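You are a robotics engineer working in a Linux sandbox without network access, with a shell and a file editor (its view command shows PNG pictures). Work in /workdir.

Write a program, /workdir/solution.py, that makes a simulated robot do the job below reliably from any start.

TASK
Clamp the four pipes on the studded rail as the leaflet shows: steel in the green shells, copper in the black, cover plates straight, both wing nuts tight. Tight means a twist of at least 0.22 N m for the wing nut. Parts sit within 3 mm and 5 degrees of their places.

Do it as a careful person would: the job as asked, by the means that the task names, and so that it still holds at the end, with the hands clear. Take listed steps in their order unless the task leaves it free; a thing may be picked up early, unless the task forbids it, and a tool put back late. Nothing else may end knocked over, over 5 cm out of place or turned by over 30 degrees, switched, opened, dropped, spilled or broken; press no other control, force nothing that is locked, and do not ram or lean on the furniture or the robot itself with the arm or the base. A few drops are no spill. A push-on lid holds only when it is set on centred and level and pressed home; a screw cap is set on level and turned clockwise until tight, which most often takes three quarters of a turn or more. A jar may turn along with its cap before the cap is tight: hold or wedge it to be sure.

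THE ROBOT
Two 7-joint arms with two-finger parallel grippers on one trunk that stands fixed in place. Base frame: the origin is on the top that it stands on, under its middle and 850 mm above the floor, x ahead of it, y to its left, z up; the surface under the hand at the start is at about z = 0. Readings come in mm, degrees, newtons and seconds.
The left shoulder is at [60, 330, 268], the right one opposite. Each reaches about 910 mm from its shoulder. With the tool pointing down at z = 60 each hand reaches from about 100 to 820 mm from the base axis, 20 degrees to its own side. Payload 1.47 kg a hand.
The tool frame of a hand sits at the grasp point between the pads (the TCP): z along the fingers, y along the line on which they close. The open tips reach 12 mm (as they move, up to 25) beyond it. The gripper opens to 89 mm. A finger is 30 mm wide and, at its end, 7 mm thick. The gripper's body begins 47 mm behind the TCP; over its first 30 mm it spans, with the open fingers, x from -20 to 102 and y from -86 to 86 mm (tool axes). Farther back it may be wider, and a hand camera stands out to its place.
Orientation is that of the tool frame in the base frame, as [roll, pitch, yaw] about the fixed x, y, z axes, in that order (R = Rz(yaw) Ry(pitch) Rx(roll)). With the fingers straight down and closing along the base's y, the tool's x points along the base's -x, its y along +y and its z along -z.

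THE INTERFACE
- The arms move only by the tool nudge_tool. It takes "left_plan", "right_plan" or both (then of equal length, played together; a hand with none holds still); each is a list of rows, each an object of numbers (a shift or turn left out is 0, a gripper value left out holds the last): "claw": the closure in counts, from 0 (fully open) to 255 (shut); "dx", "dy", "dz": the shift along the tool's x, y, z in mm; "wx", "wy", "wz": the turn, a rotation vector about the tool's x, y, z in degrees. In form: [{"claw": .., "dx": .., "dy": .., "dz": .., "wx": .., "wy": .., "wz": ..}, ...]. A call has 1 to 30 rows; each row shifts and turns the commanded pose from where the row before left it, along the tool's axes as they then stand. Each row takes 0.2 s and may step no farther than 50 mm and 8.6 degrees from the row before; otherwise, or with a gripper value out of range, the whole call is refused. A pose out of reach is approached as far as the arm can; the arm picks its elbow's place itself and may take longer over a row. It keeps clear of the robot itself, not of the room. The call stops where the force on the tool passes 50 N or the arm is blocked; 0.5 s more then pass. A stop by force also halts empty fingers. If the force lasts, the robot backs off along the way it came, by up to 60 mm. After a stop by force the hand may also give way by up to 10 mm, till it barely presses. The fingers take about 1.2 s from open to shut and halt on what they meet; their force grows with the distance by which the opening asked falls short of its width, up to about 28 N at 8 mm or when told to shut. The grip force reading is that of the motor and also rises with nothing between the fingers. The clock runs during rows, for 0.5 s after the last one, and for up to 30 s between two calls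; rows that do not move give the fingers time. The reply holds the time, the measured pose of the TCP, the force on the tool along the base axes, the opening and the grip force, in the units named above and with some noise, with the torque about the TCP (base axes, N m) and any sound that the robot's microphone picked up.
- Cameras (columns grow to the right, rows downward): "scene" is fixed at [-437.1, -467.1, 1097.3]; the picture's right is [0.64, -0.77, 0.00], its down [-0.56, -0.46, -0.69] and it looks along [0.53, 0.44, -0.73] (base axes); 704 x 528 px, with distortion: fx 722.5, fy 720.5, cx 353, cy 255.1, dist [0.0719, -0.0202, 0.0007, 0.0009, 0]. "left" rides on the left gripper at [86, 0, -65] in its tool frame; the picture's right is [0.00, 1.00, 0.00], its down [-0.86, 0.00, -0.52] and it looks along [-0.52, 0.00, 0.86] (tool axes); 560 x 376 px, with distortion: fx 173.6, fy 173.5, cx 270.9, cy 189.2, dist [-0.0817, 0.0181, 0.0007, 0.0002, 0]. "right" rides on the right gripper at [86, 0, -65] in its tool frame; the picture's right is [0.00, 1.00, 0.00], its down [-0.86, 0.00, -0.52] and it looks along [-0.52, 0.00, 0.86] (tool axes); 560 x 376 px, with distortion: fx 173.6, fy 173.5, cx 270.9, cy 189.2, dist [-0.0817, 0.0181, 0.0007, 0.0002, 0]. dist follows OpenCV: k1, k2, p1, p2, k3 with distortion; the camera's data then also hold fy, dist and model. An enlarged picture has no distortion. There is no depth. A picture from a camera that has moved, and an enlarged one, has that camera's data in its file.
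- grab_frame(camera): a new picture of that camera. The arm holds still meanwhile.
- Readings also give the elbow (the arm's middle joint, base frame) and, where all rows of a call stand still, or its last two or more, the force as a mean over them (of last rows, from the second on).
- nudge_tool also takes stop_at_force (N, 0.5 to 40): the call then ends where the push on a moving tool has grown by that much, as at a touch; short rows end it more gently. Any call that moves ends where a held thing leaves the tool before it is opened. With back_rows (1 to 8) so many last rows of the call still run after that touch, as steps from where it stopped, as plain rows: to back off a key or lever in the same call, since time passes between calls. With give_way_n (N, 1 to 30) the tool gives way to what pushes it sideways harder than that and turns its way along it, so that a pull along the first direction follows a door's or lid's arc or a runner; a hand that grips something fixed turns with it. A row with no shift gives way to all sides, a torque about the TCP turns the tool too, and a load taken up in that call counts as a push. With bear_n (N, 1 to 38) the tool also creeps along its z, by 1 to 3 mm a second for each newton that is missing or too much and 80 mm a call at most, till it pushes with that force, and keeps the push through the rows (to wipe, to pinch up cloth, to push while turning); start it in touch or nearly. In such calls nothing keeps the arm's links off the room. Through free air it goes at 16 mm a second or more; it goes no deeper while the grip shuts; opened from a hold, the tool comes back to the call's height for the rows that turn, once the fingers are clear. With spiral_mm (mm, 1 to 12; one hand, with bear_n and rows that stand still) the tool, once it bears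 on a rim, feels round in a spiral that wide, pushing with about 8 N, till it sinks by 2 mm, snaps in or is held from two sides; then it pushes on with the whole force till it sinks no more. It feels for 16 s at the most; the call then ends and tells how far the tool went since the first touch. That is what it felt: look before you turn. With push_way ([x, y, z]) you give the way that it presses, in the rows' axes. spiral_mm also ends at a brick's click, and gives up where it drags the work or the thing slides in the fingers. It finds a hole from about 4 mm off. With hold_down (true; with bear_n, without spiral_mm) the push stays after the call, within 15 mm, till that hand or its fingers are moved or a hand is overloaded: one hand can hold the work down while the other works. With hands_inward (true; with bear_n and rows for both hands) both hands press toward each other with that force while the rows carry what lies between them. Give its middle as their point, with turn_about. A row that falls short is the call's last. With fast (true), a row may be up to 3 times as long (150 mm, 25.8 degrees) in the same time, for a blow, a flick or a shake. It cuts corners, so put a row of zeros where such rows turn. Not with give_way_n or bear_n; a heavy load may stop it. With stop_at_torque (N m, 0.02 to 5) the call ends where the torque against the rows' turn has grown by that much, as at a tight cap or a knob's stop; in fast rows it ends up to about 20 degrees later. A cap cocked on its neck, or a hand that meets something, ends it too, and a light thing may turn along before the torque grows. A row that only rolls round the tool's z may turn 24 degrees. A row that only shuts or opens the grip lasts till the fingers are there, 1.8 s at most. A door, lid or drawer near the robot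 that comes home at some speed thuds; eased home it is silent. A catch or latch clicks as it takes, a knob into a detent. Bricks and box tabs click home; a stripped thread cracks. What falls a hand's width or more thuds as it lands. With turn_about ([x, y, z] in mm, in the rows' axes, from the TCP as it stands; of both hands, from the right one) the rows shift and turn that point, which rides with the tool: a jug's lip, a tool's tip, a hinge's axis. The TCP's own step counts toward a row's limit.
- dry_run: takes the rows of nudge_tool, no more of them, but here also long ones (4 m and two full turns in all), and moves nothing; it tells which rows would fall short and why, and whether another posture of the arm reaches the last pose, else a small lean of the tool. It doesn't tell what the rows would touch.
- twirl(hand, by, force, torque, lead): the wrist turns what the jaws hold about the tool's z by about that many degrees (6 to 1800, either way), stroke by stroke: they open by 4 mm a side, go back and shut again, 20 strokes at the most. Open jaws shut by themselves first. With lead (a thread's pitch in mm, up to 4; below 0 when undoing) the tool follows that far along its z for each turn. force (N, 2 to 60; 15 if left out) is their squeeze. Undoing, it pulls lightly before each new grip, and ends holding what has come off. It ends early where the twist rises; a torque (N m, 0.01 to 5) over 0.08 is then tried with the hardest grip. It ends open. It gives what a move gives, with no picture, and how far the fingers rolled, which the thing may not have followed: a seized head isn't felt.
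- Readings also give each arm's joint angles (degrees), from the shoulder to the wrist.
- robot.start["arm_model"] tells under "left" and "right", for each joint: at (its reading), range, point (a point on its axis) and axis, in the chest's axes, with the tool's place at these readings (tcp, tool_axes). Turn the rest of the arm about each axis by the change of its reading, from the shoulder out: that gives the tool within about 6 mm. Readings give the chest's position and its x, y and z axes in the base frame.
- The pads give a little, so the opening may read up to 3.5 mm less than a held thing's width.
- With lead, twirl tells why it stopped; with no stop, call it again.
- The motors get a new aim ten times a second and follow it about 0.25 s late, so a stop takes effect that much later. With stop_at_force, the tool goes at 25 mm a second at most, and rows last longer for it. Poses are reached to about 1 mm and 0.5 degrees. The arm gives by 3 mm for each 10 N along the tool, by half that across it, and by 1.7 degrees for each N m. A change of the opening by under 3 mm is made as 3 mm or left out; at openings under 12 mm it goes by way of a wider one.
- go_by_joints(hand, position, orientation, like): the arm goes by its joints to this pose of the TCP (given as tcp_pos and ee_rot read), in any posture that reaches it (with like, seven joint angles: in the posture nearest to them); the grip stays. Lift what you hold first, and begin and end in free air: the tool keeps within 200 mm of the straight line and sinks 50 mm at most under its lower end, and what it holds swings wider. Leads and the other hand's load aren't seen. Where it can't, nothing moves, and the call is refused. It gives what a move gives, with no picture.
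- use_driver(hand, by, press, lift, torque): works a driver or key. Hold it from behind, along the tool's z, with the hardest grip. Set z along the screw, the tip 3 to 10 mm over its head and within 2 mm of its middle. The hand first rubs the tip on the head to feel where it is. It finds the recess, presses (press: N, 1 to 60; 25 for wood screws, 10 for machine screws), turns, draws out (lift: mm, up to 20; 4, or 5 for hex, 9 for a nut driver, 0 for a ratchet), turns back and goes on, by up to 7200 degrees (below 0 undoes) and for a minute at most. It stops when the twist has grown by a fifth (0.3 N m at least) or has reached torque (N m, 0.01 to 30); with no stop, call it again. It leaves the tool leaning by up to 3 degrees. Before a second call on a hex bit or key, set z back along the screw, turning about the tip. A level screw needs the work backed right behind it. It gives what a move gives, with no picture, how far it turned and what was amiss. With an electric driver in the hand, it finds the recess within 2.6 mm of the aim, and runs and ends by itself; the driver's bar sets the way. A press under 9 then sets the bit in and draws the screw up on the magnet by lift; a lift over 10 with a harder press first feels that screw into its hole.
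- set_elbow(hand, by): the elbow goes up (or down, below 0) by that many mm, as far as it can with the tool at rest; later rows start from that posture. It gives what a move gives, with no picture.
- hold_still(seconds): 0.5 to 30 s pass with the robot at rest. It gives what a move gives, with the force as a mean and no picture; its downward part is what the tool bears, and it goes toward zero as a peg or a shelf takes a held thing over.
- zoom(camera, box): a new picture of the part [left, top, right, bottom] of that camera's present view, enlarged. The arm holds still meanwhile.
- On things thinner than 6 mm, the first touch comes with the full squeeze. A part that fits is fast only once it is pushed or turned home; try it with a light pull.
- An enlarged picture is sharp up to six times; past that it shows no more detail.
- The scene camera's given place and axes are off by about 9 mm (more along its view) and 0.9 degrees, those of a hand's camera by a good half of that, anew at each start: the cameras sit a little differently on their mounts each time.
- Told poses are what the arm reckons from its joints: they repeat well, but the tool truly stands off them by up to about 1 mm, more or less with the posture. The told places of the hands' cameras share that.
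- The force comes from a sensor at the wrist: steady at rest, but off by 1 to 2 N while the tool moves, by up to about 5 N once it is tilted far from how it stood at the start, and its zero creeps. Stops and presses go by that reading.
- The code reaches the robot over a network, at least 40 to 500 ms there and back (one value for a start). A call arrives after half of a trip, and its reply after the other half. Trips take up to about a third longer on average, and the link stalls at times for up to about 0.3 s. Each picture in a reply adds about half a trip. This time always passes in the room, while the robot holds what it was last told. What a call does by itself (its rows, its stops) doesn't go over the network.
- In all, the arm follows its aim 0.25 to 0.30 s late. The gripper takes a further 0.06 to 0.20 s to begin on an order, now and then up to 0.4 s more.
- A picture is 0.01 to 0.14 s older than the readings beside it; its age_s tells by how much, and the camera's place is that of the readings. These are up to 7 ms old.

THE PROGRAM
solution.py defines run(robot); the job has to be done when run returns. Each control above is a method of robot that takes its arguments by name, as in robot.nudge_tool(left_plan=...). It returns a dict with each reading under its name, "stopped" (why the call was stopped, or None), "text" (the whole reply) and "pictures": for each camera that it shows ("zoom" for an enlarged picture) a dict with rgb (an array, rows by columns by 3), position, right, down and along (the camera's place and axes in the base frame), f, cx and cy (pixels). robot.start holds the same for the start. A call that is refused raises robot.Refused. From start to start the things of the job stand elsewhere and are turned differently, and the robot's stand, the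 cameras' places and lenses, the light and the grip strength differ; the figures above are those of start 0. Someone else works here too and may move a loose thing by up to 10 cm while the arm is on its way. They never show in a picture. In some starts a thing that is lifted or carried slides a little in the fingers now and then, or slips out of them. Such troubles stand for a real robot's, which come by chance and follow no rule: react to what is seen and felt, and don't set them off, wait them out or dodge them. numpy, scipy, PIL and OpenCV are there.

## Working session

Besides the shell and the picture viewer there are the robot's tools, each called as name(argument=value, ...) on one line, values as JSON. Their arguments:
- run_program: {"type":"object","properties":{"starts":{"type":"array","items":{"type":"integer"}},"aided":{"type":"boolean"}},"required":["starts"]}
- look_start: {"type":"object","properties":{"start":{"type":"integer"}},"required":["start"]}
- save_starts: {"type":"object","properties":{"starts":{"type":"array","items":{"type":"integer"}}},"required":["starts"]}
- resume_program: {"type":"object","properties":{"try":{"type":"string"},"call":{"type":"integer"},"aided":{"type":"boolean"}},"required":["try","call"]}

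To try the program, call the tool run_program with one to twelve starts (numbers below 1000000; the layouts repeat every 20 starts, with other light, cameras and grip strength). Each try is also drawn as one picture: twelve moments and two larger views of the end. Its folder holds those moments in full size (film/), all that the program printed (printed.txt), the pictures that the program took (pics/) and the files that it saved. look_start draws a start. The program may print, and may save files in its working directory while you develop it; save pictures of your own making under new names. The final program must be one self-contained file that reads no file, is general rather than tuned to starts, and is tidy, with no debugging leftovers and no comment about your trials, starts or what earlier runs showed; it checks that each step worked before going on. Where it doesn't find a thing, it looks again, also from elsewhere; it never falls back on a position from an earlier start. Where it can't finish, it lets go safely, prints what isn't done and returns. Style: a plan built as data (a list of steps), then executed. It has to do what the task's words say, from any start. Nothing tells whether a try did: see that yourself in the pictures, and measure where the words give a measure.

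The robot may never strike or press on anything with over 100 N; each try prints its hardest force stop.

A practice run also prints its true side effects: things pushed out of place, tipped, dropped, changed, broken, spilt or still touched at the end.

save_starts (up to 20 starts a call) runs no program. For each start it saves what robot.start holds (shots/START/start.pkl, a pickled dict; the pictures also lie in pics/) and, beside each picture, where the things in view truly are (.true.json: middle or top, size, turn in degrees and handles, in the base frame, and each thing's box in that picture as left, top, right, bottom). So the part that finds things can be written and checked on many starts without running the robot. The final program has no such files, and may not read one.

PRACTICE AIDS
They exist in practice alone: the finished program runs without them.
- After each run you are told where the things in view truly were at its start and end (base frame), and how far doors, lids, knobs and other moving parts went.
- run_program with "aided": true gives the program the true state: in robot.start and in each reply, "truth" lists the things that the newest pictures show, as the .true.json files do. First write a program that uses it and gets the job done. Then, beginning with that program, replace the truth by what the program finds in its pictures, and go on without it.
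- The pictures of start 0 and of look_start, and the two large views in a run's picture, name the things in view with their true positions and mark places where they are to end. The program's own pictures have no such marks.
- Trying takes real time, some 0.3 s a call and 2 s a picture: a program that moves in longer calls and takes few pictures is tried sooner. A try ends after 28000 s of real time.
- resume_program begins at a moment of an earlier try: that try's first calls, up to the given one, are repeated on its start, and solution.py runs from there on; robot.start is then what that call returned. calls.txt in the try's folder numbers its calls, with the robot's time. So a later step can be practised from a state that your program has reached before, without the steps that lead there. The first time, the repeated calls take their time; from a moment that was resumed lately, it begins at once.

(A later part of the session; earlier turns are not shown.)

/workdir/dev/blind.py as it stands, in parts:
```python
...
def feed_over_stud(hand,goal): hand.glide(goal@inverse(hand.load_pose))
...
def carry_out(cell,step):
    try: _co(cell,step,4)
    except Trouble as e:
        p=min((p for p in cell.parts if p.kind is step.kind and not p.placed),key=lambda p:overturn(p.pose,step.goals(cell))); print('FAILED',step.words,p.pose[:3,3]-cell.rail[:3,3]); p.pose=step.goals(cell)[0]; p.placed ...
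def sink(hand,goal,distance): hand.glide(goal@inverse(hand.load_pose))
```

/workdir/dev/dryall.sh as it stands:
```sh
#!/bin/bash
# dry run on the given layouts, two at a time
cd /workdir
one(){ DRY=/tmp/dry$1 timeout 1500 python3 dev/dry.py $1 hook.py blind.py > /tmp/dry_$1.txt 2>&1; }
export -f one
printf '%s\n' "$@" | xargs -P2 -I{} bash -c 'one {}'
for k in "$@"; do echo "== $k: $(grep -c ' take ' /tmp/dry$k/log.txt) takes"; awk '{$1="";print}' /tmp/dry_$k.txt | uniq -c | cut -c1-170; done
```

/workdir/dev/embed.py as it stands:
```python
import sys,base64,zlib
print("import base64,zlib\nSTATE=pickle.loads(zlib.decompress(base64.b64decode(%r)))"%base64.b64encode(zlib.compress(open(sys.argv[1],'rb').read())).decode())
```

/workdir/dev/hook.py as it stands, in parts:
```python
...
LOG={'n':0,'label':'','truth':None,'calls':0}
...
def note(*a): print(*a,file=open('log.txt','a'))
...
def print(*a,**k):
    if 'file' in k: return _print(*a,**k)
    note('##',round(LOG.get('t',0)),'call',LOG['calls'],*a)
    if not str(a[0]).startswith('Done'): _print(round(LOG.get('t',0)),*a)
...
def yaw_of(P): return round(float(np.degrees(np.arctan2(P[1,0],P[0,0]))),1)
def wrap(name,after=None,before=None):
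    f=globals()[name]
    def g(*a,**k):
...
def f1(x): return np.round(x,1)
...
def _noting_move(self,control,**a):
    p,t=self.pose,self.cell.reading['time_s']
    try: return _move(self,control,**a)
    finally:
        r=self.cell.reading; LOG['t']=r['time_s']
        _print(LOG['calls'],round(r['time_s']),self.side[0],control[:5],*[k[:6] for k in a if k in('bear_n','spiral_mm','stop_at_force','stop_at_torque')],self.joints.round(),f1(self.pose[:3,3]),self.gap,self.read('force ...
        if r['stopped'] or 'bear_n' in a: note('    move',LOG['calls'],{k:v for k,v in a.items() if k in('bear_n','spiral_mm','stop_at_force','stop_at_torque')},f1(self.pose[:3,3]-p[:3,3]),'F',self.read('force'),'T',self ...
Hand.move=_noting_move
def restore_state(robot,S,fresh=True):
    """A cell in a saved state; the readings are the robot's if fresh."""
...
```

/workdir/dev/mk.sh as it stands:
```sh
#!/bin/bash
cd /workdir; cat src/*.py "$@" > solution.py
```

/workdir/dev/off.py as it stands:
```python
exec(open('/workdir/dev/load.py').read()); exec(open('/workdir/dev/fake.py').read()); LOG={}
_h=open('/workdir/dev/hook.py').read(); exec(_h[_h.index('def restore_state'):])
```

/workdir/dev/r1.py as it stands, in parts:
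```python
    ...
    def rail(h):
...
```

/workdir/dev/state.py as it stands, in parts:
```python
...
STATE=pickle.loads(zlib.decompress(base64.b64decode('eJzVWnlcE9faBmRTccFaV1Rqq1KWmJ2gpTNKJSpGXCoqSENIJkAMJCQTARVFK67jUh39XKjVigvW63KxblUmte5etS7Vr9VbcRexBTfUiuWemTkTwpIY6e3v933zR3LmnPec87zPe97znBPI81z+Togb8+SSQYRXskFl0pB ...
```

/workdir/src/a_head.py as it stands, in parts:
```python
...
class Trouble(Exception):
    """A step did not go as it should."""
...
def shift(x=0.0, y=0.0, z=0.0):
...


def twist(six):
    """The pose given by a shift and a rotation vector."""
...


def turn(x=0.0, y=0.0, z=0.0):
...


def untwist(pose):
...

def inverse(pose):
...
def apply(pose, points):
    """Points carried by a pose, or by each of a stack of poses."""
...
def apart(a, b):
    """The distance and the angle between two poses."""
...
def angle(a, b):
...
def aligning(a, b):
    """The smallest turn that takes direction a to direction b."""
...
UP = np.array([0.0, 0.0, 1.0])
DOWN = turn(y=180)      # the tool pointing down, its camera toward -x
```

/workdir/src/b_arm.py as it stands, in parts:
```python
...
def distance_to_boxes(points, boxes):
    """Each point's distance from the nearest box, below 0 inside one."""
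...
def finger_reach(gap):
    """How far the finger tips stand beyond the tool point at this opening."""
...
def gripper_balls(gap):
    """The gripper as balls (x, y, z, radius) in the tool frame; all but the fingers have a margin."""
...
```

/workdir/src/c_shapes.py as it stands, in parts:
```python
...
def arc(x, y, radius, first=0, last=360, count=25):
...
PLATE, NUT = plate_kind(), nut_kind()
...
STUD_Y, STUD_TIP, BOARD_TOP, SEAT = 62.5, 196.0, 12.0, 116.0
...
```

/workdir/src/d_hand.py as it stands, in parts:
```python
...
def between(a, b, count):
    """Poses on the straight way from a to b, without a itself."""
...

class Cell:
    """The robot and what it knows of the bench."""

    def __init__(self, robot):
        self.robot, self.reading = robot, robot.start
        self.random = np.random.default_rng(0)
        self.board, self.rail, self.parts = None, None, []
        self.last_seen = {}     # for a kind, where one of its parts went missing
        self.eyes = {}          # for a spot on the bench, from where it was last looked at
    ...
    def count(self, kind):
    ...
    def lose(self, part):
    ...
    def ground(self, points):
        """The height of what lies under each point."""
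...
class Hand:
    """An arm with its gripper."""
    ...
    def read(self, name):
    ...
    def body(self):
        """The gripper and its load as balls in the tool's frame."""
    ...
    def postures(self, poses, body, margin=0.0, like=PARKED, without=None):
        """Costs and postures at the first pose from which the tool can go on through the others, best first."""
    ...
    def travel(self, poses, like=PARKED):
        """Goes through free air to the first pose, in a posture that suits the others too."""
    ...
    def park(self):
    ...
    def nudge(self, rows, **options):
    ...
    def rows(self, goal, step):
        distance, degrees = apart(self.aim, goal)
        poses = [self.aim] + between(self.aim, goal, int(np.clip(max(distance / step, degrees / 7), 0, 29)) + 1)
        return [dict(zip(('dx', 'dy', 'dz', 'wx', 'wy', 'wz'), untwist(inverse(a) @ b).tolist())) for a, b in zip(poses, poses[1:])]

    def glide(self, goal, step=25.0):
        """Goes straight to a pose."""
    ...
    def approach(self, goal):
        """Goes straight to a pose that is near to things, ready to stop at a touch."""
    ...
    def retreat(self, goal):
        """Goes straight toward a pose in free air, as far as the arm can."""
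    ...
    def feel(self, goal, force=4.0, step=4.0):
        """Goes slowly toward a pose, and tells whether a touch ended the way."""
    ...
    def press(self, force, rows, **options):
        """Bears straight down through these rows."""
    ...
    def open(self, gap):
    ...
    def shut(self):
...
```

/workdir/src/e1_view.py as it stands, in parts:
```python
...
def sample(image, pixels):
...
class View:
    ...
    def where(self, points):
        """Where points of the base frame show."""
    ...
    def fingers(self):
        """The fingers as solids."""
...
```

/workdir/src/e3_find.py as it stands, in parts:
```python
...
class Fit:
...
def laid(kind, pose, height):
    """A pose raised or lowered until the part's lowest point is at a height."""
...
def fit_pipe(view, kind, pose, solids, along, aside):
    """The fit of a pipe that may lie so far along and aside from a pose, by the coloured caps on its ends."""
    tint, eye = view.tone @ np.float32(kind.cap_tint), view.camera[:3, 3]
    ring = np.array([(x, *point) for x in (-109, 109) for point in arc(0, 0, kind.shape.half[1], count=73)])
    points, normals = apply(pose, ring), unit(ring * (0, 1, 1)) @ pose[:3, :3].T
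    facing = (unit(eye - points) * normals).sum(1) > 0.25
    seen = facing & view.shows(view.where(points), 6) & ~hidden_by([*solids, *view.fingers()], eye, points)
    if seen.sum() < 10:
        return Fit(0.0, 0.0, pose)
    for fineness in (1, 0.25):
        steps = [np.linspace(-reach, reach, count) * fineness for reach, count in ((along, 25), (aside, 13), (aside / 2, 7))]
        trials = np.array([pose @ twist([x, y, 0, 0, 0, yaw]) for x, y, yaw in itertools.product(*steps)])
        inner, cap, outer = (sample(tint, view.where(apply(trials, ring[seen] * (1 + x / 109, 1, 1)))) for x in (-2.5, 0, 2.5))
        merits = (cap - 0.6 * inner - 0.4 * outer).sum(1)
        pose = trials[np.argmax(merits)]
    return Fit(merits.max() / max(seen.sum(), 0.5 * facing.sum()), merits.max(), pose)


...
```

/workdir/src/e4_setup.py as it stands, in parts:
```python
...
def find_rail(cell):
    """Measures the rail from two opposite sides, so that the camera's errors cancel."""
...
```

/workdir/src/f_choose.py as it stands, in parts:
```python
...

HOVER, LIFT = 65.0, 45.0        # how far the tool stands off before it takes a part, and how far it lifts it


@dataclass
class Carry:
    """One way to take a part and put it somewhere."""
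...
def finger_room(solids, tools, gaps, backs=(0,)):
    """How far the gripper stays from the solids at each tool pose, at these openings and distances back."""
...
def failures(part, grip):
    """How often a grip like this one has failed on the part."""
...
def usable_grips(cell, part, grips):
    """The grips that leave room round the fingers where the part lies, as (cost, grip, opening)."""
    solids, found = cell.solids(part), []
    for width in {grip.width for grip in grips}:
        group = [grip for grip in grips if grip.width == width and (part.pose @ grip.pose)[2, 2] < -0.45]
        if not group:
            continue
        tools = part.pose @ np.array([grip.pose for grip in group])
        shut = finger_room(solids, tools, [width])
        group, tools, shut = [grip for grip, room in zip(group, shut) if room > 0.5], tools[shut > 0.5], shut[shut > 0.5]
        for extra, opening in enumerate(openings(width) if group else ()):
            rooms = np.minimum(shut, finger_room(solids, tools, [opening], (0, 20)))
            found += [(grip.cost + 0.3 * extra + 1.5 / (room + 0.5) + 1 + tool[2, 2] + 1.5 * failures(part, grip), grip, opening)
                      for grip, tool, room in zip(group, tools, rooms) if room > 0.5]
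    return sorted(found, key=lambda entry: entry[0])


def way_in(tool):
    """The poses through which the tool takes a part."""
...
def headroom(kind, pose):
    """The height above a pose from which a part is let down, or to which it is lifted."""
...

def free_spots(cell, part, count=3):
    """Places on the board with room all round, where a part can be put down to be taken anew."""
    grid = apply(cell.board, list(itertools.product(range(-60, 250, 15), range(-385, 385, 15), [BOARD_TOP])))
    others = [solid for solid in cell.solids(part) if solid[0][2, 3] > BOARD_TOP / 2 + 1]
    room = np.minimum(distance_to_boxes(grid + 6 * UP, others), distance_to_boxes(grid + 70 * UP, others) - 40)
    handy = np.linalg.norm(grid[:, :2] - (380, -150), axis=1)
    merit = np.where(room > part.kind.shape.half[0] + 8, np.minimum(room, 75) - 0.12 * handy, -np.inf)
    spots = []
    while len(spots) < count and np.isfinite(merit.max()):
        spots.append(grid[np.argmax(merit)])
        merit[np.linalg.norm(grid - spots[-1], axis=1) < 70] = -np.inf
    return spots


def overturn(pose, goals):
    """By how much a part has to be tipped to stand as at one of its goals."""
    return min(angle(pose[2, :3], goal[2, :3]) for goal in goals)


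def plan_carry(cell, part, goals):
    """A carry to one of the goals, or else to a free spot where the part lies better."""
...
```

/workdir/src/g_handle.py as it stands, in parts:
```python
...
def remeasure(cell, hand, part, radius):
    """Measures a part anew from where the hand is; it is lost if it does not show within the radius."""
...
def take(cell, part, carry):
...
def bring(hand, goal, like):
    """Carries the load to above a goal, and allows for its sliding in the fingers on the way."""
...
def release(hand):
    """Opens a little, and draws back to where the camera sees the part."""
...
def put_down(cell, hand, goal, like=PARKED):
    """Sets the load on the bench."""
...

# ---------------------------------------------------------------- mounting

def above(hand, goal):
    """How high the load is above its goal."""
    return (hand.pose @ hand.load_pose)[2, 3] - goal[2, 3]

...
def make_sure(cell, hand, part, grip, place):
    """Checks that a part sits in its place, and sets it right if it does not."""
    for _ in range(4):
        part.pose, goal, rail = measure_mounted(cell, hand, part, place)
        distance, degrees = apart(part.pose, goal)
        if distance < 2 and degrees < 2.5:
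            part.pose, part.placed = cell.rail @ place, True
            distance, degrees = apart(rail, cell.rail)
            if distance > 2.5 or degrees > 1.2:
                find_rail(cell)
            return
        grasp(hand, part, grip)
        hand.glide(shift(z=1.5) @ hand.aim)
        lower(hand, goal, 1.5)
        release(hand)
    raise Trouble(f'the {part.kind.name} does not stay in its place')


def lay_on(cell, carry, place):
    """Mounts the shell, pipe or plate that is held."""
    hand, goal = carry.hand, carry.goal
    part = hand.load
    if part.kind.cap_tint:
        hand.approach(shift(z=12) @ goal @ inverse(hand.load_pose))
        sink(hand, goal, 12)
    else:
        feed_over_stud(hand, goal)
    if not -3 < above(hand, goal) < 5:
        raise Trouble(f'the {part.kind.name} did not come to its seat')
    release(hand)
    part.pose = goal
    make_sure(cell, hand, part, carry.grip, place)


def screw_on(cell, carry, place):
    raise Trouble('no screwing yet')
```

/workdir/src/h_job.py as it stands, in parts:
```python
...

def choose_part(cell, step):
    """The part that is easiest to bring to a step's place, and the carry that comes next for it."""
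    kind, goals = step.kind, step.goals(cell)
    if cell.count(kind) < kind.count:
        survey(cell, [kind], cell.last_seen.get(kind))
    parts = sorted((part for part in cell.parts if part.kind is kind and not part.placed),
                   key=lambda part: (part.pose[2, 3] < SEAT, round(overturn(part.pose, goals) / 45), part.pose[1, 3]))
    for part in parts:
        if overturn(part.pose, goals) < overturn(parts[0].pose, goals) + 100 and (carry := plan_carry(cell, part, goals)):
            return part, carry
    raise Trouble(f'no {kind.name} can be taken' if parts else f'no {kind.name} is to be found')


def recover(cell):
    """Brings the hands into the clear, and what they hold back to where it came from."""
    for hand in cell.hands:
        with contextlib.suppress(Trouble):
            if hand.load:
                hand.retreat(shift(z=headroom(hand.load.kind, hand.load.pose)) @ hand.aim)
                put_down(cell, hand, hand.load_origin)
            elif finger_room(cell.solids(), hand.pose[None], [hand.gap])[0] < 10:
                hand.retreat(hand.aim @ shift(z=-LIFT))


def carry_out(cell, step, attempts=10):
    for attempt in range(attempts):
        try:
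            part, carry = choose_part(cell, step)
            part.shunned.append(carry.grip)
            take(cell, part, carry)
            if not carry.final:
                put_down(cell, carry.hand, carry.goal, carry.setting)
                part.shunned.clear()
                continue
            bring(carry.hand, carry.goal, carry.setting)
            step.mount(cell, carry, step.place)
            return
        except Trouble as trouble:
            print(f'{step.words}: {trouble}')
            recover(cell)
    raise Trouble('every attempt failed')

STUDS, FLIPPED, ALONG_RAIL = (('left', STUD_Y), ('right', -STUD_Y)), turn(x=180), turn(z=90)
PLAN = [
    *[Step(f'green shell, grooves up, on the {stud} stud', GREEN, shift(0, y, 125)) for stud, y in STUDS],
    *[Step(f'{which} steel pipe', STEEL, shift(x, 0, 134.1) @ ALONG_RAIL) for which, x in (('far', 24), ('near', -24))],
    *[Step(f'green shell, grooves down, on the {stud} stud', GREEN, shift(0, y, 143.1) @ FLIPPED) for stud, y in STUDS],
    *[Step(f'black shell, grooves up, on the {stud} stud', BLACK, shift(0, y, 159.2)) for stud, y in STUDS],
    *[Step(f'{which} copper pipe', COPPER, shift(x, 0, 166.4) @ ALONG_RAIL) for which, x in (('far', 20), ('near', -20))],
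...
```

```bash
cd /workdir && python3 - <<'E'
p='src/f_choose.py'; s=open(p).read()
s=s.replace('''        group = [grip for grip in grips if grip.width == width and (part.pose @ grip.pose)[2, 2] < -0.45]
''','''        group = [grip for grip in grips if grip.width == width and (part.pose @ grip.pose)[2, 2] < -0.45 and failures(part, grip) < 2]
''')
old=s[s.index("def free_spots("):s.index("def overturn(")]
new='''def room_round(cell, part, points):
    """How much room the gripper would have round a part at each of these points, which lie on one level."""
    others = [(pose, half) for pose, half in cell.solids(part) if pose[2, 3] + half[2] > points[0, 2] + 1]
    return np.minimum(distance_to_boxes(points + 6 * UP, others), distance_to_boxes(points + 70 * UP, others) - 40)


def handiness(cell, part, points):
    return np.minimum(room_round(cell, part, points), 75) - 0.12 * np.linalg.norm(points[:, :2] - EASY_REACH, axis=1)


def free_spots(cell, part, count=3):
    """Places on the board with room all round, where a part can be put down to be taken anew."""
    grid = apply(cell.board, list(itertools.product(range(-60, 250, 15), range(-385, 385, 15), [BOARD_TOP])))
    merit = np.where(room_round(cell, part, grid) > part.kind.shape.half[0] + 8, handiness(cell, part, grid), -np.inf)
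    spots = []
    while len(spots) < count and np.isfinite(merit.max()):
        spots.append(grid[np.argmax(merit)])
        merit[np.linalg.norm(grid - spots[-1], axis=1) < 70] = -np.inf
    return spots


'''
s=s.replace(old,new)
s=s.replace('''# how far the tool stands off before it takes a part, and how far it lifts it
''','''# how far the tool stands off before it takes a part, and how far it lifts it
EASY_REACH = (380, -150)        # round here an arm can come at a part from any side
''')
s+='''

# ---------------------------------------------------------------- drawing a part out of a tight place

@dataclass
class Drag:
    """One way to slide a part over the bench under the ends of the shut fingers."""
    hand: Hand
    touch: np.ndarray       # the tool's pose, from the top of the part
    way: np.ndarray
    posture: np.ndarray

    def poses(self, part):
        tool = shift(*top_of(part)) @ self.touch
        end = shift(*self.way) @ tool
        return [*way_in(tool)[:3], *between(tool, end, 3), end @ shift(z=-LIFT)]


def top_of(part):
    """The highest point over the middle of a part's body."""
    middle, points = apply(part.pose, np.mean(part.kind.shape.prisms[0].rings, (0, 1))), apply(part.pose, part.kind.shape.points)
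    return np.r_[middle[:2], points[np.linalg.norm(points[:, :2] - middle[:2], axis=1) < 10, 2].max()]


def touches():
    """The poses in which the ends of the shut fingers rest on the origin, the most upright first."""
    leans = [(0, 0)] + [lean for size in (15, -15, 30, -30, 45, -45) for lean in ((0, size), (size, 0))]
    for (roll, pitch), yaw in itertools.product(leans, range(0, 360, 15)):
        yield turn(z=yaw) @ DOWN @ turn(roll, pitch) @ shift(11 * np.sign(pitch), -4 * np.sign(roll), -finger_reach(0))


def free_ways(cell, part):
    """The shifts that slide a part to a handier place without its meeting anything, the best first."""
    start = np.r_[part.pose[:2, 3], cell.ground(part.pose[:3, 3])]
    ways = np.array([(*way, 0) for length in (30, 50, 80, 110, 140) for way in arc(0, 0, length)])
    gains = handiness(cell, part, start + ways) - handiness(cell, part, start[None]) - 0.05 * np.linalg.norm(ways, axis=1)
    others = [(pose, half) for pose, half in cell.solids(part) if pose[2, 3] + half[2] > start[2] + 1]
    outline = apply(part.pose, part.kind.shape.points[::7])
    least = min(distance_to_boxes(outline, others).min(), 3) - 0.5
    for gain, way in sorted(zip(gains, ways), key=lambda pair: -pair[0]):
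        stays_level = (cell.ground(start + way + [(*edge, 0) for edge in arc(0, 0, 15)]) == start[2]).all()
        if gain > 0 and stays_level and distance_to_boxes(outline + np.linspace(0, way, 15)[:, None], others).min() > least:
            yield way


def plan_drag(cell, part):
    """A drag that leaves a part where it is easier to take, or None."""
    solids, tools = cell.solids(part), shift(*top_of(part)) @ np.array(list(touches()))
    tools = tools[finger_room(solids, tools, [0], (0, 20, 45)) > 1]
    for way in itertools.islice(free_ways(cell, part), 20 * (len(tools) > 0)):
        rooms = np.min([finger_room(solids, shift(*share * way) @ tools, [0]) for share in np.linspace(0, 1, 8)], 0)
        costs = 10 / np.maximum(rooms, 1) + 8 * (1 + tools[:, 2, 2]) + cell.random.uniform(0, 0.5, len(tools))
        for i, hand in itertools.product([i for i in np.argsort(costs) if rooms[i] > 1][:12], cell.hands):
            drag = Drag(hand, shift(*-top_of(part)) @ tools[i], way, None)
            if postures := hand.postures(drag.poses(part), gripper_balls(0), without=part):
                drag.posture = postures[0][1]
                return drag
    return None
'''
open(p,'w').write(s)

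p='src/g_handle.py'; s=open(p).read()
s=s.replace('''

# ---------------------------------------------------------------- mounting
''','''

def draw_out(cell, part, drag):
    """Bears on a part with the shut fingers and slides it to where it can be taken."""
    hand = drag.hand
    hand.open(30)
    hand.travel([drag.poses(part)[0] @ shift(z=-10)], drag.posture)
    remeasure(cell, hand, part, 12)
    hand.shut()
    tool = drag.poses(part)[2]
    hand.approach(tool @ shift(z=-10))
    if hand.feel(shift(z=-6) @ tool, 2, 1.5):
        hand.press(4, hand.rows(shift(*drag.way) @ hand.aim, 5))
        part.pose = shift(*drag.way) @ part.pose
    hand.retreat(hand.aim @ shift(z=-HOVER))
    hand.open(50)
    remeasure(cell, hand, part, 25)


# ---------------------------------------------------------------- mounting
''')
s=s[:s.index("def screw_on(")]+'''def start_thread(hand, goal):
    """Turns the nut onto its stud until it holds a light pull, and gives its pose then."""
    nut, idle = hand.load, hand.read('force')[2]
    rim = STUD_TIP - goal[2, 3] + NUT.shape.half[2]
    for attempt in range(3):
        hand.glide(shift(z=rim + 4) @ goal @ inverse(hand.load_pose))
        hand.press(4, [{}] * 10, give_way_n=1.5)
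        if attempt and above(hand, goal) > rim - 1.5:
            hand.press(5, [{}] * 2, spiral_mm=3)
        first, down = nut.pose, -UP @ hand.aim[:3, :3]
        hand.press(5, [row(spin=7.5 * down)] * 24, give_way_n=1.5, turn_about=hand.load_pose[:3, 3].tolist())
        last = nut.pose
        hand.nudge([row(-1.2 * down)] * 3 + [{}] * 3)
        if hand.read('force')[2] < idle - 2:
            return shift(*(first + last)[:2, 3] / 2 - goal[:2, 3], last[2, 3] - goal[2, 3]) @ goal @ turn(z=180)
        hand.nudge([row(-10 * down)] + [row(spin=-7.5 * down)] * 24)
    raise Trouble('the thread did not take')


def screw_on(cell, carry, place):
    """Mounts the nut that is held, half a turn at a time, and tightens it."""
    hand, nut, grip = carry.hand, carry.hand.load, carry.grip.pose
    nut.pose, nut.placed = start_thread(hand, carry.goal), True
    turned, torque, idle = 180.0, 0.0, hand.read('wrist_torque')[2]
    while torque < TIGHT:
        if turned > 170:
            hand.open(50)
            hand.nudge([{'wz': -22.5}] * 8)
            nut.pose, turned, idle = nut.pose @ turn(z=180), turned - 180, hand.read('wrist_torque')[2]
            hand.glide(shift(z=1) @ nut.pose @ grip)
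            hand.shut()
        start, step = hand.pose, 12.0 if torque < SNUG else 3.0
        rows = [{'wz': step, 'dz': PITCH * step / 360}] * int(np.clip((184 - turned) / step, 1, 27)) + [{}] * 3
        hand.nudge(rows, stop_at_torque=SNUG if torque < SNUG else TIGHT - torque + 0.02)
        degrees = (untwist(inverse(start) @ hand.pose)[5] + 90) % 360 - 90
        nut.pose, turned = nut.pose @ twist([0, 0, -PITCH * degrees / 360, 0, 0, -degrees]), turned + degrees
        torque = hand.read('wrist_torque')[2] - idle
        if nut.pose[2, 3] < carry.goal[2, 3] - 3:
            raise Trouble('the wing nut does not get tight')
    hand.open(50)
    hand.retreat(shift(z=HOVER) @ hand.aim)
    if nut.pose[2, 3] > carry.goal[2, 3] + 3:
        raise Trouble('the wing nut jams above its seat')
'''
s=s.replace('''# ---------------------------------------------------------------- mounting
''','''# ---------------------------------------------------------------- mounting

PITCH, SNUG, TIGHT = 1.25, 0.13, 0.37       # the thread's pitch, and torques in N m

''')
s=s.replace('''        hand.approach(shift(z=12) @ goal @ inverse(hand.load_pose))
        sink(hand, goal, 12)
    else:
        feed_over_stud(hand, goal)
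    if not -3 < above(hand, goal) < 5:''','''        hand.approach(shift(z=12) @ goal @ inverse(hand.load_pose))
        hand.press(6, [{}] * 13, give_way_n=1.5)
    else:
        feed_over_stud(hand, goal)
    if not -3 < above(hand, goal) < (9 if part.kind.cap_tint else 5):''')
s=s.replace('''            if distance > 2.5 or degrees > 1.2:
                find_rail(cell)
''','''            if distance > 2.5 or degrees > 1.2:
                with contextlib.suppress(Trouble):
                    find_rail(cell)
''')
open(p,'w').write(s)

p='src/d_hand.py'; s=open(p).read()
s=s.replace('''        return [dict(zip(('dx', 'dy', 'dz', 'wx', 'wy', 'wz'), untwist(inverse(a) @ b).tolist())) for a, b in zip(poses, poses[1:])]''',
'''        return [row(*np.split(untwist(inverse(a) @ b), 2)) for a, b in zip(poses, poses[1:])]''')
s=s.replace('''class Cell:''','''def row(way=(0, 0, 0), spin=(0, 0, 0)):
    return dict(zip(('dx', 'dy', 'dz', 'wx', 'wy', 'wz'), map(float, (*way, *spin))))


class Cell:''')
open(p,'w').write(s)

p='src/e3_find.py'; s=open(p).read()
old=s[s.index("        trials = np.array([pose @ twist([x, y, 0, 0, 0, yaw])"):s.index("    return Fit(merits.max() / max(seen.sum()")]
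new='''        moves = np.array(list(itertools.product(*steps)))
        trials = np.array([pose @ twist([x, y, 0, 0, 0, yaw]) for x, y, yaw in moves])
        inner, cap, outer = (sample(tint, view.where(apply(trials, ring[seen] * (1 + x / 109, 1, 1)))) for x in (-2.5, 0, 2.5))
        merits = (cap - 0.6 * inner - 0.4 * outer).sum(1)
        pose = trials[np.argmax(merits * (1 - moves ** 2 @ (0, 0.003, 0.015)))]
'''
s=s.replace(old,new)
open(p,'w').write(s)

p='src/h_job.py'; s=open(p).read()
old=s[s.index("def choose_part("):s.index("STUDS, FLIPPED")]
new='''def choose_part(cell, step):
    """The part that is easiest to bring to a step's place, and the carry or drag that comes next for it."""
    kind, goals = step.kind, step.goals(cell)
    if cell.count(kind) < kind.count:
        survey(cell, [kind], cell.last_seen.get(kind))
    parts = sorted((part for part in cell.parts if part.kind is kind and not part.placed),
                   key=lambda part: (part.pose[2, 3] < SEAT, round(overturn(part.pose, goals) / 45), part.pose[1, 3]))
    parts = [part for part in parts if overturn(part.pose, goals) < overturn(parts[0].pose, goals) + 100]
    for part in parts:
        if carry := plan_carry(cell, part, goals):
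            return part, carry
    for part in parts:
        if part.pose[2, 3] < SEAT and (drag := plan_drag(cell, part)):
            return part, drag
    for part in parts:
        cell.lose(part)
    raise Trouble(f'no {kind.name} can be taken' if parts else f'no {kind.name} is to be found')


def let_go(cell, hand):
    """Puts what a hand holds back where it came from, else on a free spot, else on whatever is under it."""
    part, origin = hand.load, hand.load_origin
    elsewhere = [laid(part.kind, shift(*spot - origin[:3, 3]) @ origin, BOARD_TOP) for spot in free_spots(cell, part)]
    hand.retreat(shift(z=headroom(part.kind, part.pose)) @ hand.aim)
    for goal in [origin] * int(origin[2, 3] < SEAT) + elsewhere:
        if hand.load:
            with contextlib.suppress(Trouble):
                put_down(cell, hand, goal)
    if hand.load:
        any(hand.feel(shift(z=-100) @ hand.aim) for _ in range(5))
        release(hand)
        cell.lose(part)


def recover(cell):
    """Empties the hands and brings them into the clear."""
    for hand in cell.hands:
        with contextlib.suppress(Trouble):
            if hand.load:
                let_go(cell, hand)
            if finger_room(cell.solids(), hand.pose[None], [hand.gap])[0] < 10:
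                hand.open(max(hand.gap, 20))
                hand.retreat(hand.aim @ shift(z=-LIFT))


def carry_out(cell, step, attempts=14):
    done = sum(part.placed for part in cell.parts)
    for _ in range(attempts):
        try:
            part, move = choose_part(cell, step)
            if isinstance(move, Drag):
                draw_out(cell, part, move)
            else:
                part.shunned.append(move.grip)
                take(cell, part, move)
                if move.final:
                    bring(move.hand, move.goal, move.setting)
                    return step.mount(cell, move, step.place)
                put_down(cell, move.hand, move.goal, move.setting)
            part.shunned.clear()
        except Trouble as trouble:
            print(f'{step.words}: {trouble}')
            recover(cell)
            if sum(part.placed for part in cell.parts) > done:
                raise
    raise Trouble('every attempt failed')


'''
s=s.replace(old,new)
open(p,'w').write(s)
E
cat >> dev/blind.py <<'E'
Hand.feel=lambda h,goal,force=4,step=4: (h.glide(shift(z=6)@goal),True)[1] if step==1.5 else (h.glide(goal),False)[1]
_lo=lay_on
def lay_on2(cell,carry,place):
    h=carry.hand; p=h.load; h.glide(carry.goal@inverse(h.load_pose)); release(h); p.pose=carry.goal; p.placed=True
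for _s in PLAN: _s.mount=lay_on2
def survey(cell,kinds,near=None): cell.parts+=LOG.pop('lost',[])
def _lose(cell,p): cell.parts.remove(p); LOG.setdefault('lost',[]).append(p)
Cell.lose=_lose
_do=draw_out
def draw_out(cell,part,d):
    LOG['width']=0; _do(cell,part,d); print('drag',part.kind.name,d.way.round())
    if cell.ground(part.pose[:3,3])==0:
        ups=[(r@t)[2,:3] for r in part.kind.rests for t in part.kind.twins]; up=min(ups,key=lambda u:angle(u,part.pose[2,:3])); part.pose=laid(part.kind,part.pose@aligning(up,part.pose[2,:3]),0)
E
sed -i 's/try: _co(cell,step,4)/try: _co(cell,step,6)/; s/        p=min((p for p in cell.parts/        survey(cell,[]); p=min((p for p in cell.parts/' dev/blind.py
cat >> dev/hook.py <<'E'
wrap('draw_out',lambda r,cell,part,d: note('  dragged to',f1(part.pose[:3,3]-cell.board[:3,3])),lambda cell,part,d: note(' drag',LOG['calls'],part.kind.name,f1(part.pose[:3,3]-cell.board[:3,3]),d.hand.side,'by',d.way.round(),'tool z',d.touch[:3,2],'x',d.touch[:3,0]))
E
time dev/dryall.sh 0 4 13 16 17 19
```

```text
== 0: 20 takes
      1  drag wing nut [-21. -21. 0.]
== 4: 19 takes
      1  drag black shell [-95. -55. 0.]
== 13: 19 takes
      1  drag black shell [-35. -35. 0.]
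      1  drag wing nut [-48. -13. 0.]
== 16: 18 takes
      6  black shell, grooves up, on the right stud: no black shell can be taken
      1  FAILED black shell, grooves up, on the right stud [ 80. -35. 19.25]
      1  drag wing nut [ 15. -26. 0.]
      1  drag wing nut [-57. -57. 0.]
== 17: 19 takes
      1  drag wing nut [ 21. -21. 0.]
      1  drag wing nut [ -36. -135. 0.]
== 19: 19 takes
      1  drag black shell [ -8. -29. 0.]
      1  drag black shell [ -0. -50. 0.]
real	2m12.542s
user	3m54.786s
sys	0m5.066s
```

```bash
cd /workdir && python3 dev/embed.py runs/022_start45/s323_nut.pkl > dev/state.py && cat > dev/q2.py <<'E'
def run(robot):
    cell=restore_state(robot,STATE); h=cell.hands[0]
    goal=h.pose@h.load_pose; goal=shift(*(cell.rail@PLAN[-2].place)[:3,3])@turn(z=yaw_of(goal))
    grip=min((g for g in NUT.grips if g.final),key=lambda g:apart(g.pose,inverse(h.load_pose))[1])
    screw_on(cell,Carry(h,grip,20,goal,True,None,None),PLAN[-2].place)
    print('first done')
    carry_out(cell,PLAN[-1])
    for h in cell.hands: h.park()
E
python3 - <<'E'
p='/workdir/dev/hook.py'; s=open(p).read()
s=s.replace("if r['stopped'] or 'bear_n' in a:","if r['stopped'] or 'bear_n' in a or 'stop_at_torque' in a or (len(a.get(self.side+'_plan',[]))==6 and a[self.side+'_plan'][-1]=={}):")
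s=s.replace("f1(self.pose[:3,3]-p[:3,3]),'F'","f1(self.pose[:3,3]-p[:3,3]),'turn %.0f gap %.0f'%(untwist(inverse(p)@self.pose)[5],self.gap),'F'")
open(p,'w').write(s)
E
dev/mk.sh dev/hook.py dev/state.py dev/q2.py
```

```text
(no output)
```

resume_program(try="022_start45", call=323, aided=true)

```text
start 45: the program crashed; ended at 604 s after 6 calls; force stops 0; side effects: pc nut0 is still touched; picture: runs/025_start45/film.png
truly, at the start (base frame, mm): green clamp shell middle [175.0, 171.0, 20.0], turned -112.0 degrees; green clamp shell middle [240.0, -150.0, 21.0], turned -90.0 degrees; green clamp shell middle [240.0, -220.0, 21.0], turned -90.0 degrees; green clamp shell middle [240.0, -290.0, 21.0], turned -90.0 degrees; steel pipe middle [340.0, 345.0, 32.0], turned 0.0 degrees; steel pipe middle [340.0, 401.0, 32.0], turned 0.0 degrees; black clamp shell middle [200.0, 17.0, 19.0], turned -13.0 degrees; black clamp shell middle [312.0, -63.0, 19.0], turned -159.0 degrees; black clamp shell middle [341.0, -220.0, 19.0], turned -90.0 degrees; black clamp shell middle [341.0, -290.0, 19.0], turned -90.0 degrees; copper pipe middle [340.0, 454.0, 29.0], turned 0.0 degrees; copper pipe middle [340.0, 504.0, 29.0], turned 0.0 degrees; cover plate middle [440.0, -165.0, 24.0], turned -90.0 degrees; cover plate middle [440.0, -230.0, 24.0], turned -90.0 degrees; wing nut middle [471.0, -289.0, 20.0], turned -175.0 degrees; wing nut middle [530.0, -139.0, 20.0], turned -33.0 degrees
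truly, at the end (base frame, mm): green clamp shell middle [286.0, 36.0, 125.0], turned 90.0 degrees; green clamp shell middle [287.0, 160.0, 125.0], turned 90.0 degrees; green clamp shell middle [286.0, 36.0, 143.0], turned -90.0 degrees; green clamp shell middle [287.0, 160.0, 143.0], turned 90.0 degrees; steel pipe middle [310.0, 99.0, 134.0], turned -90.0 degrees; steel pipe middle [262.0, 99.0, 134.0], turned -90.0 degrees; black clamp shell middle [285.0, 36.0, 159.0], turned 90.0 degrees; black clamp shell middle [286.0, 161.0, 159.0], turned -90.0 degrees; black clamp shell middle [285.0, 36.0, 174.0], turned -90.0 degrees; black clamp shell middle [286.0, 161.0, 174.0], turned -90.0 degrees; copper pipe middle [306.0, 99.0, 166.0], turned -90.0 degrees; copper pipe middle [266.0, 99.0, 166.0], turned -90.0 degrees; cover plate middle [285.0, 36.0, 183.0], turned 89.0 degrees; cover plate middle [286.0, 161.0, 183.0], turned 89.0 degrees; wing nut middle [287.0, 164.0, 218.0], turned 0.0 degrees; wing nut middle [530.0, -139.0, 20.0], turned -33.0 degrees
Traceback (most recent call last):
  File "solution.py", line 1959, in run
    screw_on(cell,Carry(h,grip,20,goal,True,None,None),PLAN[-2].place)
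    ~~~~~~~~^^^^^^^^^^^^^^^^^^^^^^^^^^^^^^^^^^^^^^^^^^^^^^^^^^^^^^^^^^
  File "solution.py", line 1749, in screw_on
    nut.pose, nut.placed = start_thread(hand, carry.goal), True
                           ~~~~~~~~~~~~^^^^^^^^^^^^^^^^^^
  File "solution.py", line 1732, in start_thread
    hand.glide(shift(z=rim + 4) @ goal @ inverse(hand.load_pose))
    ~~~~~~~~~~^^^^^^^^^^^^^^^^^^^^^^^^^^^^^^^^^^^^^^^^^^^^^^^^^^^
  File "solution.py", line 713, in glide
    self.arrive(self.nudge(self.rows(goal, step)), goal)
    ~~~~~~~~~~~^^^^^^^^^^^^^^^^^^^^^^^^^^^^^^^^^^^^^^^^^
  File "solution.py", line 700, in arrive
    raise Trouble(f'the {self.side} arm did not get there: {stopped or "it fell short"}')
<run_path>.Trouble: the right arm did not get there: it fell short
```

```bash
cd /workdir && cat runs/025_start45/log.txt | cut -c1-200; cut -c1-200 runs/025_start45/moves.txt; tail -6 runs/025_start45/calls.txt | cut -c1-400
```

```text
    move 325 {'bear_n': 4} [-0.8 -1.1 -6.8] turn 0 gap 4 F [-1.1 -1.2  2.4] T [-0.02 -0.11  0.  ] 2.8s 
    move 326 {'bear_n': 5} [ 1.1  0.3 -0.9] turn 180 gap 4 F [ 0.2 -0.1  4.4] T [-0.01 -0.04  0.03] 5.7s 
    move 327 {} [0. 0. 0.] turn 0 gap 4 F [1.7 2.5 0.2] T [ 0.07 -0.09  0.03] 2.0s 
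324 586 r nudge [  46.   15.   22.   99.   -6.   68. -110.] [285.6 163.8 235.5] 3.9 [-0.5  0.1 -0.4] 
325 589 r nudge bear_n [  45.   15.   22.  100.   -6.   67. -110.] [284.8 162.7 228.7] 3.9 [-1.1 -1.2  2.4] 
326 594 r nudge bear_n [ 59.  14.   7. 100.  -2.  67.  67.] [285.9 163.  227.8] 3.9 [ 0.2 -0.1  4.4] 
327 596 r nudge [ 59.  14.   7. 100.  -2.  66.  67.] [285.9 163.  227.8] 3.9 [1.7 2.5 0.2] 
328 602 r nudge [  41.   15.   27.  100.   -7.   67. -110.] [283.4 161.3 229. ] 3.9 [ -0.6   4.2 -12.6] 
329 604 r nudge [  42.   15.   27.   98.   -8.   69. -109.] [286.5 164.4 242.7] 3.9 [-0.4  0.2 -0.5] 
324 586.0 s nudge_tool
325 588.8 s nudge_tool
326 594.5 s nudge_tool
327 596.5 s nudge_tool
328 602.3 s nudge_tool
329 604.1 s nudge_tool
```

```bash
cd /workdir && sed -i 's/hand.nudge(\[row(-1.2 \* down)\] \* 3 + \[{}\] \* 3)/hand.nudge([row(-2.7 * down)] * 3 + [{}] * 3)/' src/g_handle.py && dev/mk.sh dev/hook.py dev/state.py dev/q2.py
```

```text
(no output)
```

resume_program(try="022_start45", call=323, aided=true)

```text
start 45: the program crashed; ended at 1205 s after 371 calls; force stops 0; side effects: none; picture: runs/026_start45/film.png
truly, at the start (base frame, mm): green clamp shell middle [175.0, 171.0, 20.0], turned -112.0 degrees; green clamp shell middle [240.0, -150.0, 21.0], turned -90.0 degrees; green clamp shell middle [240.0, -220.0, 21.0], turned -90.0 degrees; green clamp shell middle [240.0, -290.0, 21.0], turned -90.0 degrees; steel pipe middle [340.0, 345.0, 32.0], turned 0.0 degrees; steel pipe middle [340.0, 401.0, 32.0], turned 0.0 degrees; black clamp shell middle [200.0, 17.0, 19.0], turned -13.0 degrees; black clamp shell middle [312.0, -63.0, 19.0], turned -159.0 degrees; black clamp shell middle [341.0, -220.0, 19.0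], turned -90.0 degrees; black clamp shell middle [341.0, -290.0, 19.0], turned -90.0 degrees; copper pipe middle [340.0, 454.0, 29.0], turned 0.0 degrees; copper pipe middle [340.0, 504.0, 29.0], turned 0.0 degrees; cover plate middle [440.0, -165.0, 24.0], turned -90.0 degrees; cover plate middle [440.0, -230.0, 24.0], turned -90.0 degrees; wing nut middle [471.0, -289.0, 20.0], turned -175.0 degrees; wing nut middle [530.0, -139.0, 20.0], turned -33.0 degrees
truly, at the end (base frame, mm): green clamp shell middle [288.0, 34.0, 125.0], turned 91.0 degrees; green clamp shell middle [286.0, 158.0, 125.0], turned 91.0 degrees; green clamp shell middle [288.0, 34.0, 143.0], turned -89.0 degrees; green clamp shell middle [286.0, 159.0, 143.0], turned 91.0 degrees; steel pipe middle [311.0, 97.0, 134.0], turned -89.0 degrees; steel pipe middle [263.0, 96.0, 134.0], turned -89.0 degrees; black clamp shell middle [288.0, 34.0, 159.0], turned 91.0 degrees; black clamp shell middle [285.0, 159.0, 159.0], turned -89.0 degrees; black clamp shell middle [287.0, 35.0, 174.0], turned -89.0 degrees; black clamp shell middle [285.0, 159.0, 174.0], turned -89.0 degrees; copper pipe middle [306.0, 98.0, 166.0], turned -89.0 degrees; copper pipe middle [266.0, 97.0, 166.0], turned -89.0 degrees; cover plate middle [287.0, 34.0, 184.0], turned 91.0 degrees; cover plate middle [285.0, 159.0, 183.0], turned 91.0 degrees; wing nut middle [285.0, 158.0, 196.0], turned -77.0 degrees; wing nut middle [528.0, -142.0, 19.0], turned -38.0 degrees
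921 first done
932 wing nut tight on the right stud: the wing nut needs another grip
952 wing nut tight on the right stud: the wing nut is not where it was
972 wing nut tight on the right stud: the wing nut needs another grip
997 wing nut tight on the right stud: the wing nut is not where it was
1010 wing nut tight on the right stud: the wing nut needs another grip
1030 wing nut tight on the right stud: the wing nut is not where it was
1064 wing nut tight on the right stud: the wing nut is not where it was
1078 wing nut tight on the right stud: the wing nut needs another grip
1099 wing nut tight on the right stud: the wing nut is not where it was
1117 wing nut tight on the right stud: the wing nut needs another grip
1140 wing nut tight on the right stud: the wing nut is not where it was
1161 wing nut tight on the right stud: the wing nut needs another grip
1182 wing nut tight on the right stud: the wing nut is not where it was
1205 wing nut tight on the right stud: the wing nut needs another grip
Traceback (most recent call last):
  File "solution.py", line 1961, in run
    carry_out(cell,PLAN[-1])
    ~~~~~~~~~^^^^^^^^^^^^^^^
  File "solution.py", line 1850, in carry_out
    raise Trouble('every attempt failed')
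<run_path>.Trouble: every attempt failed
```

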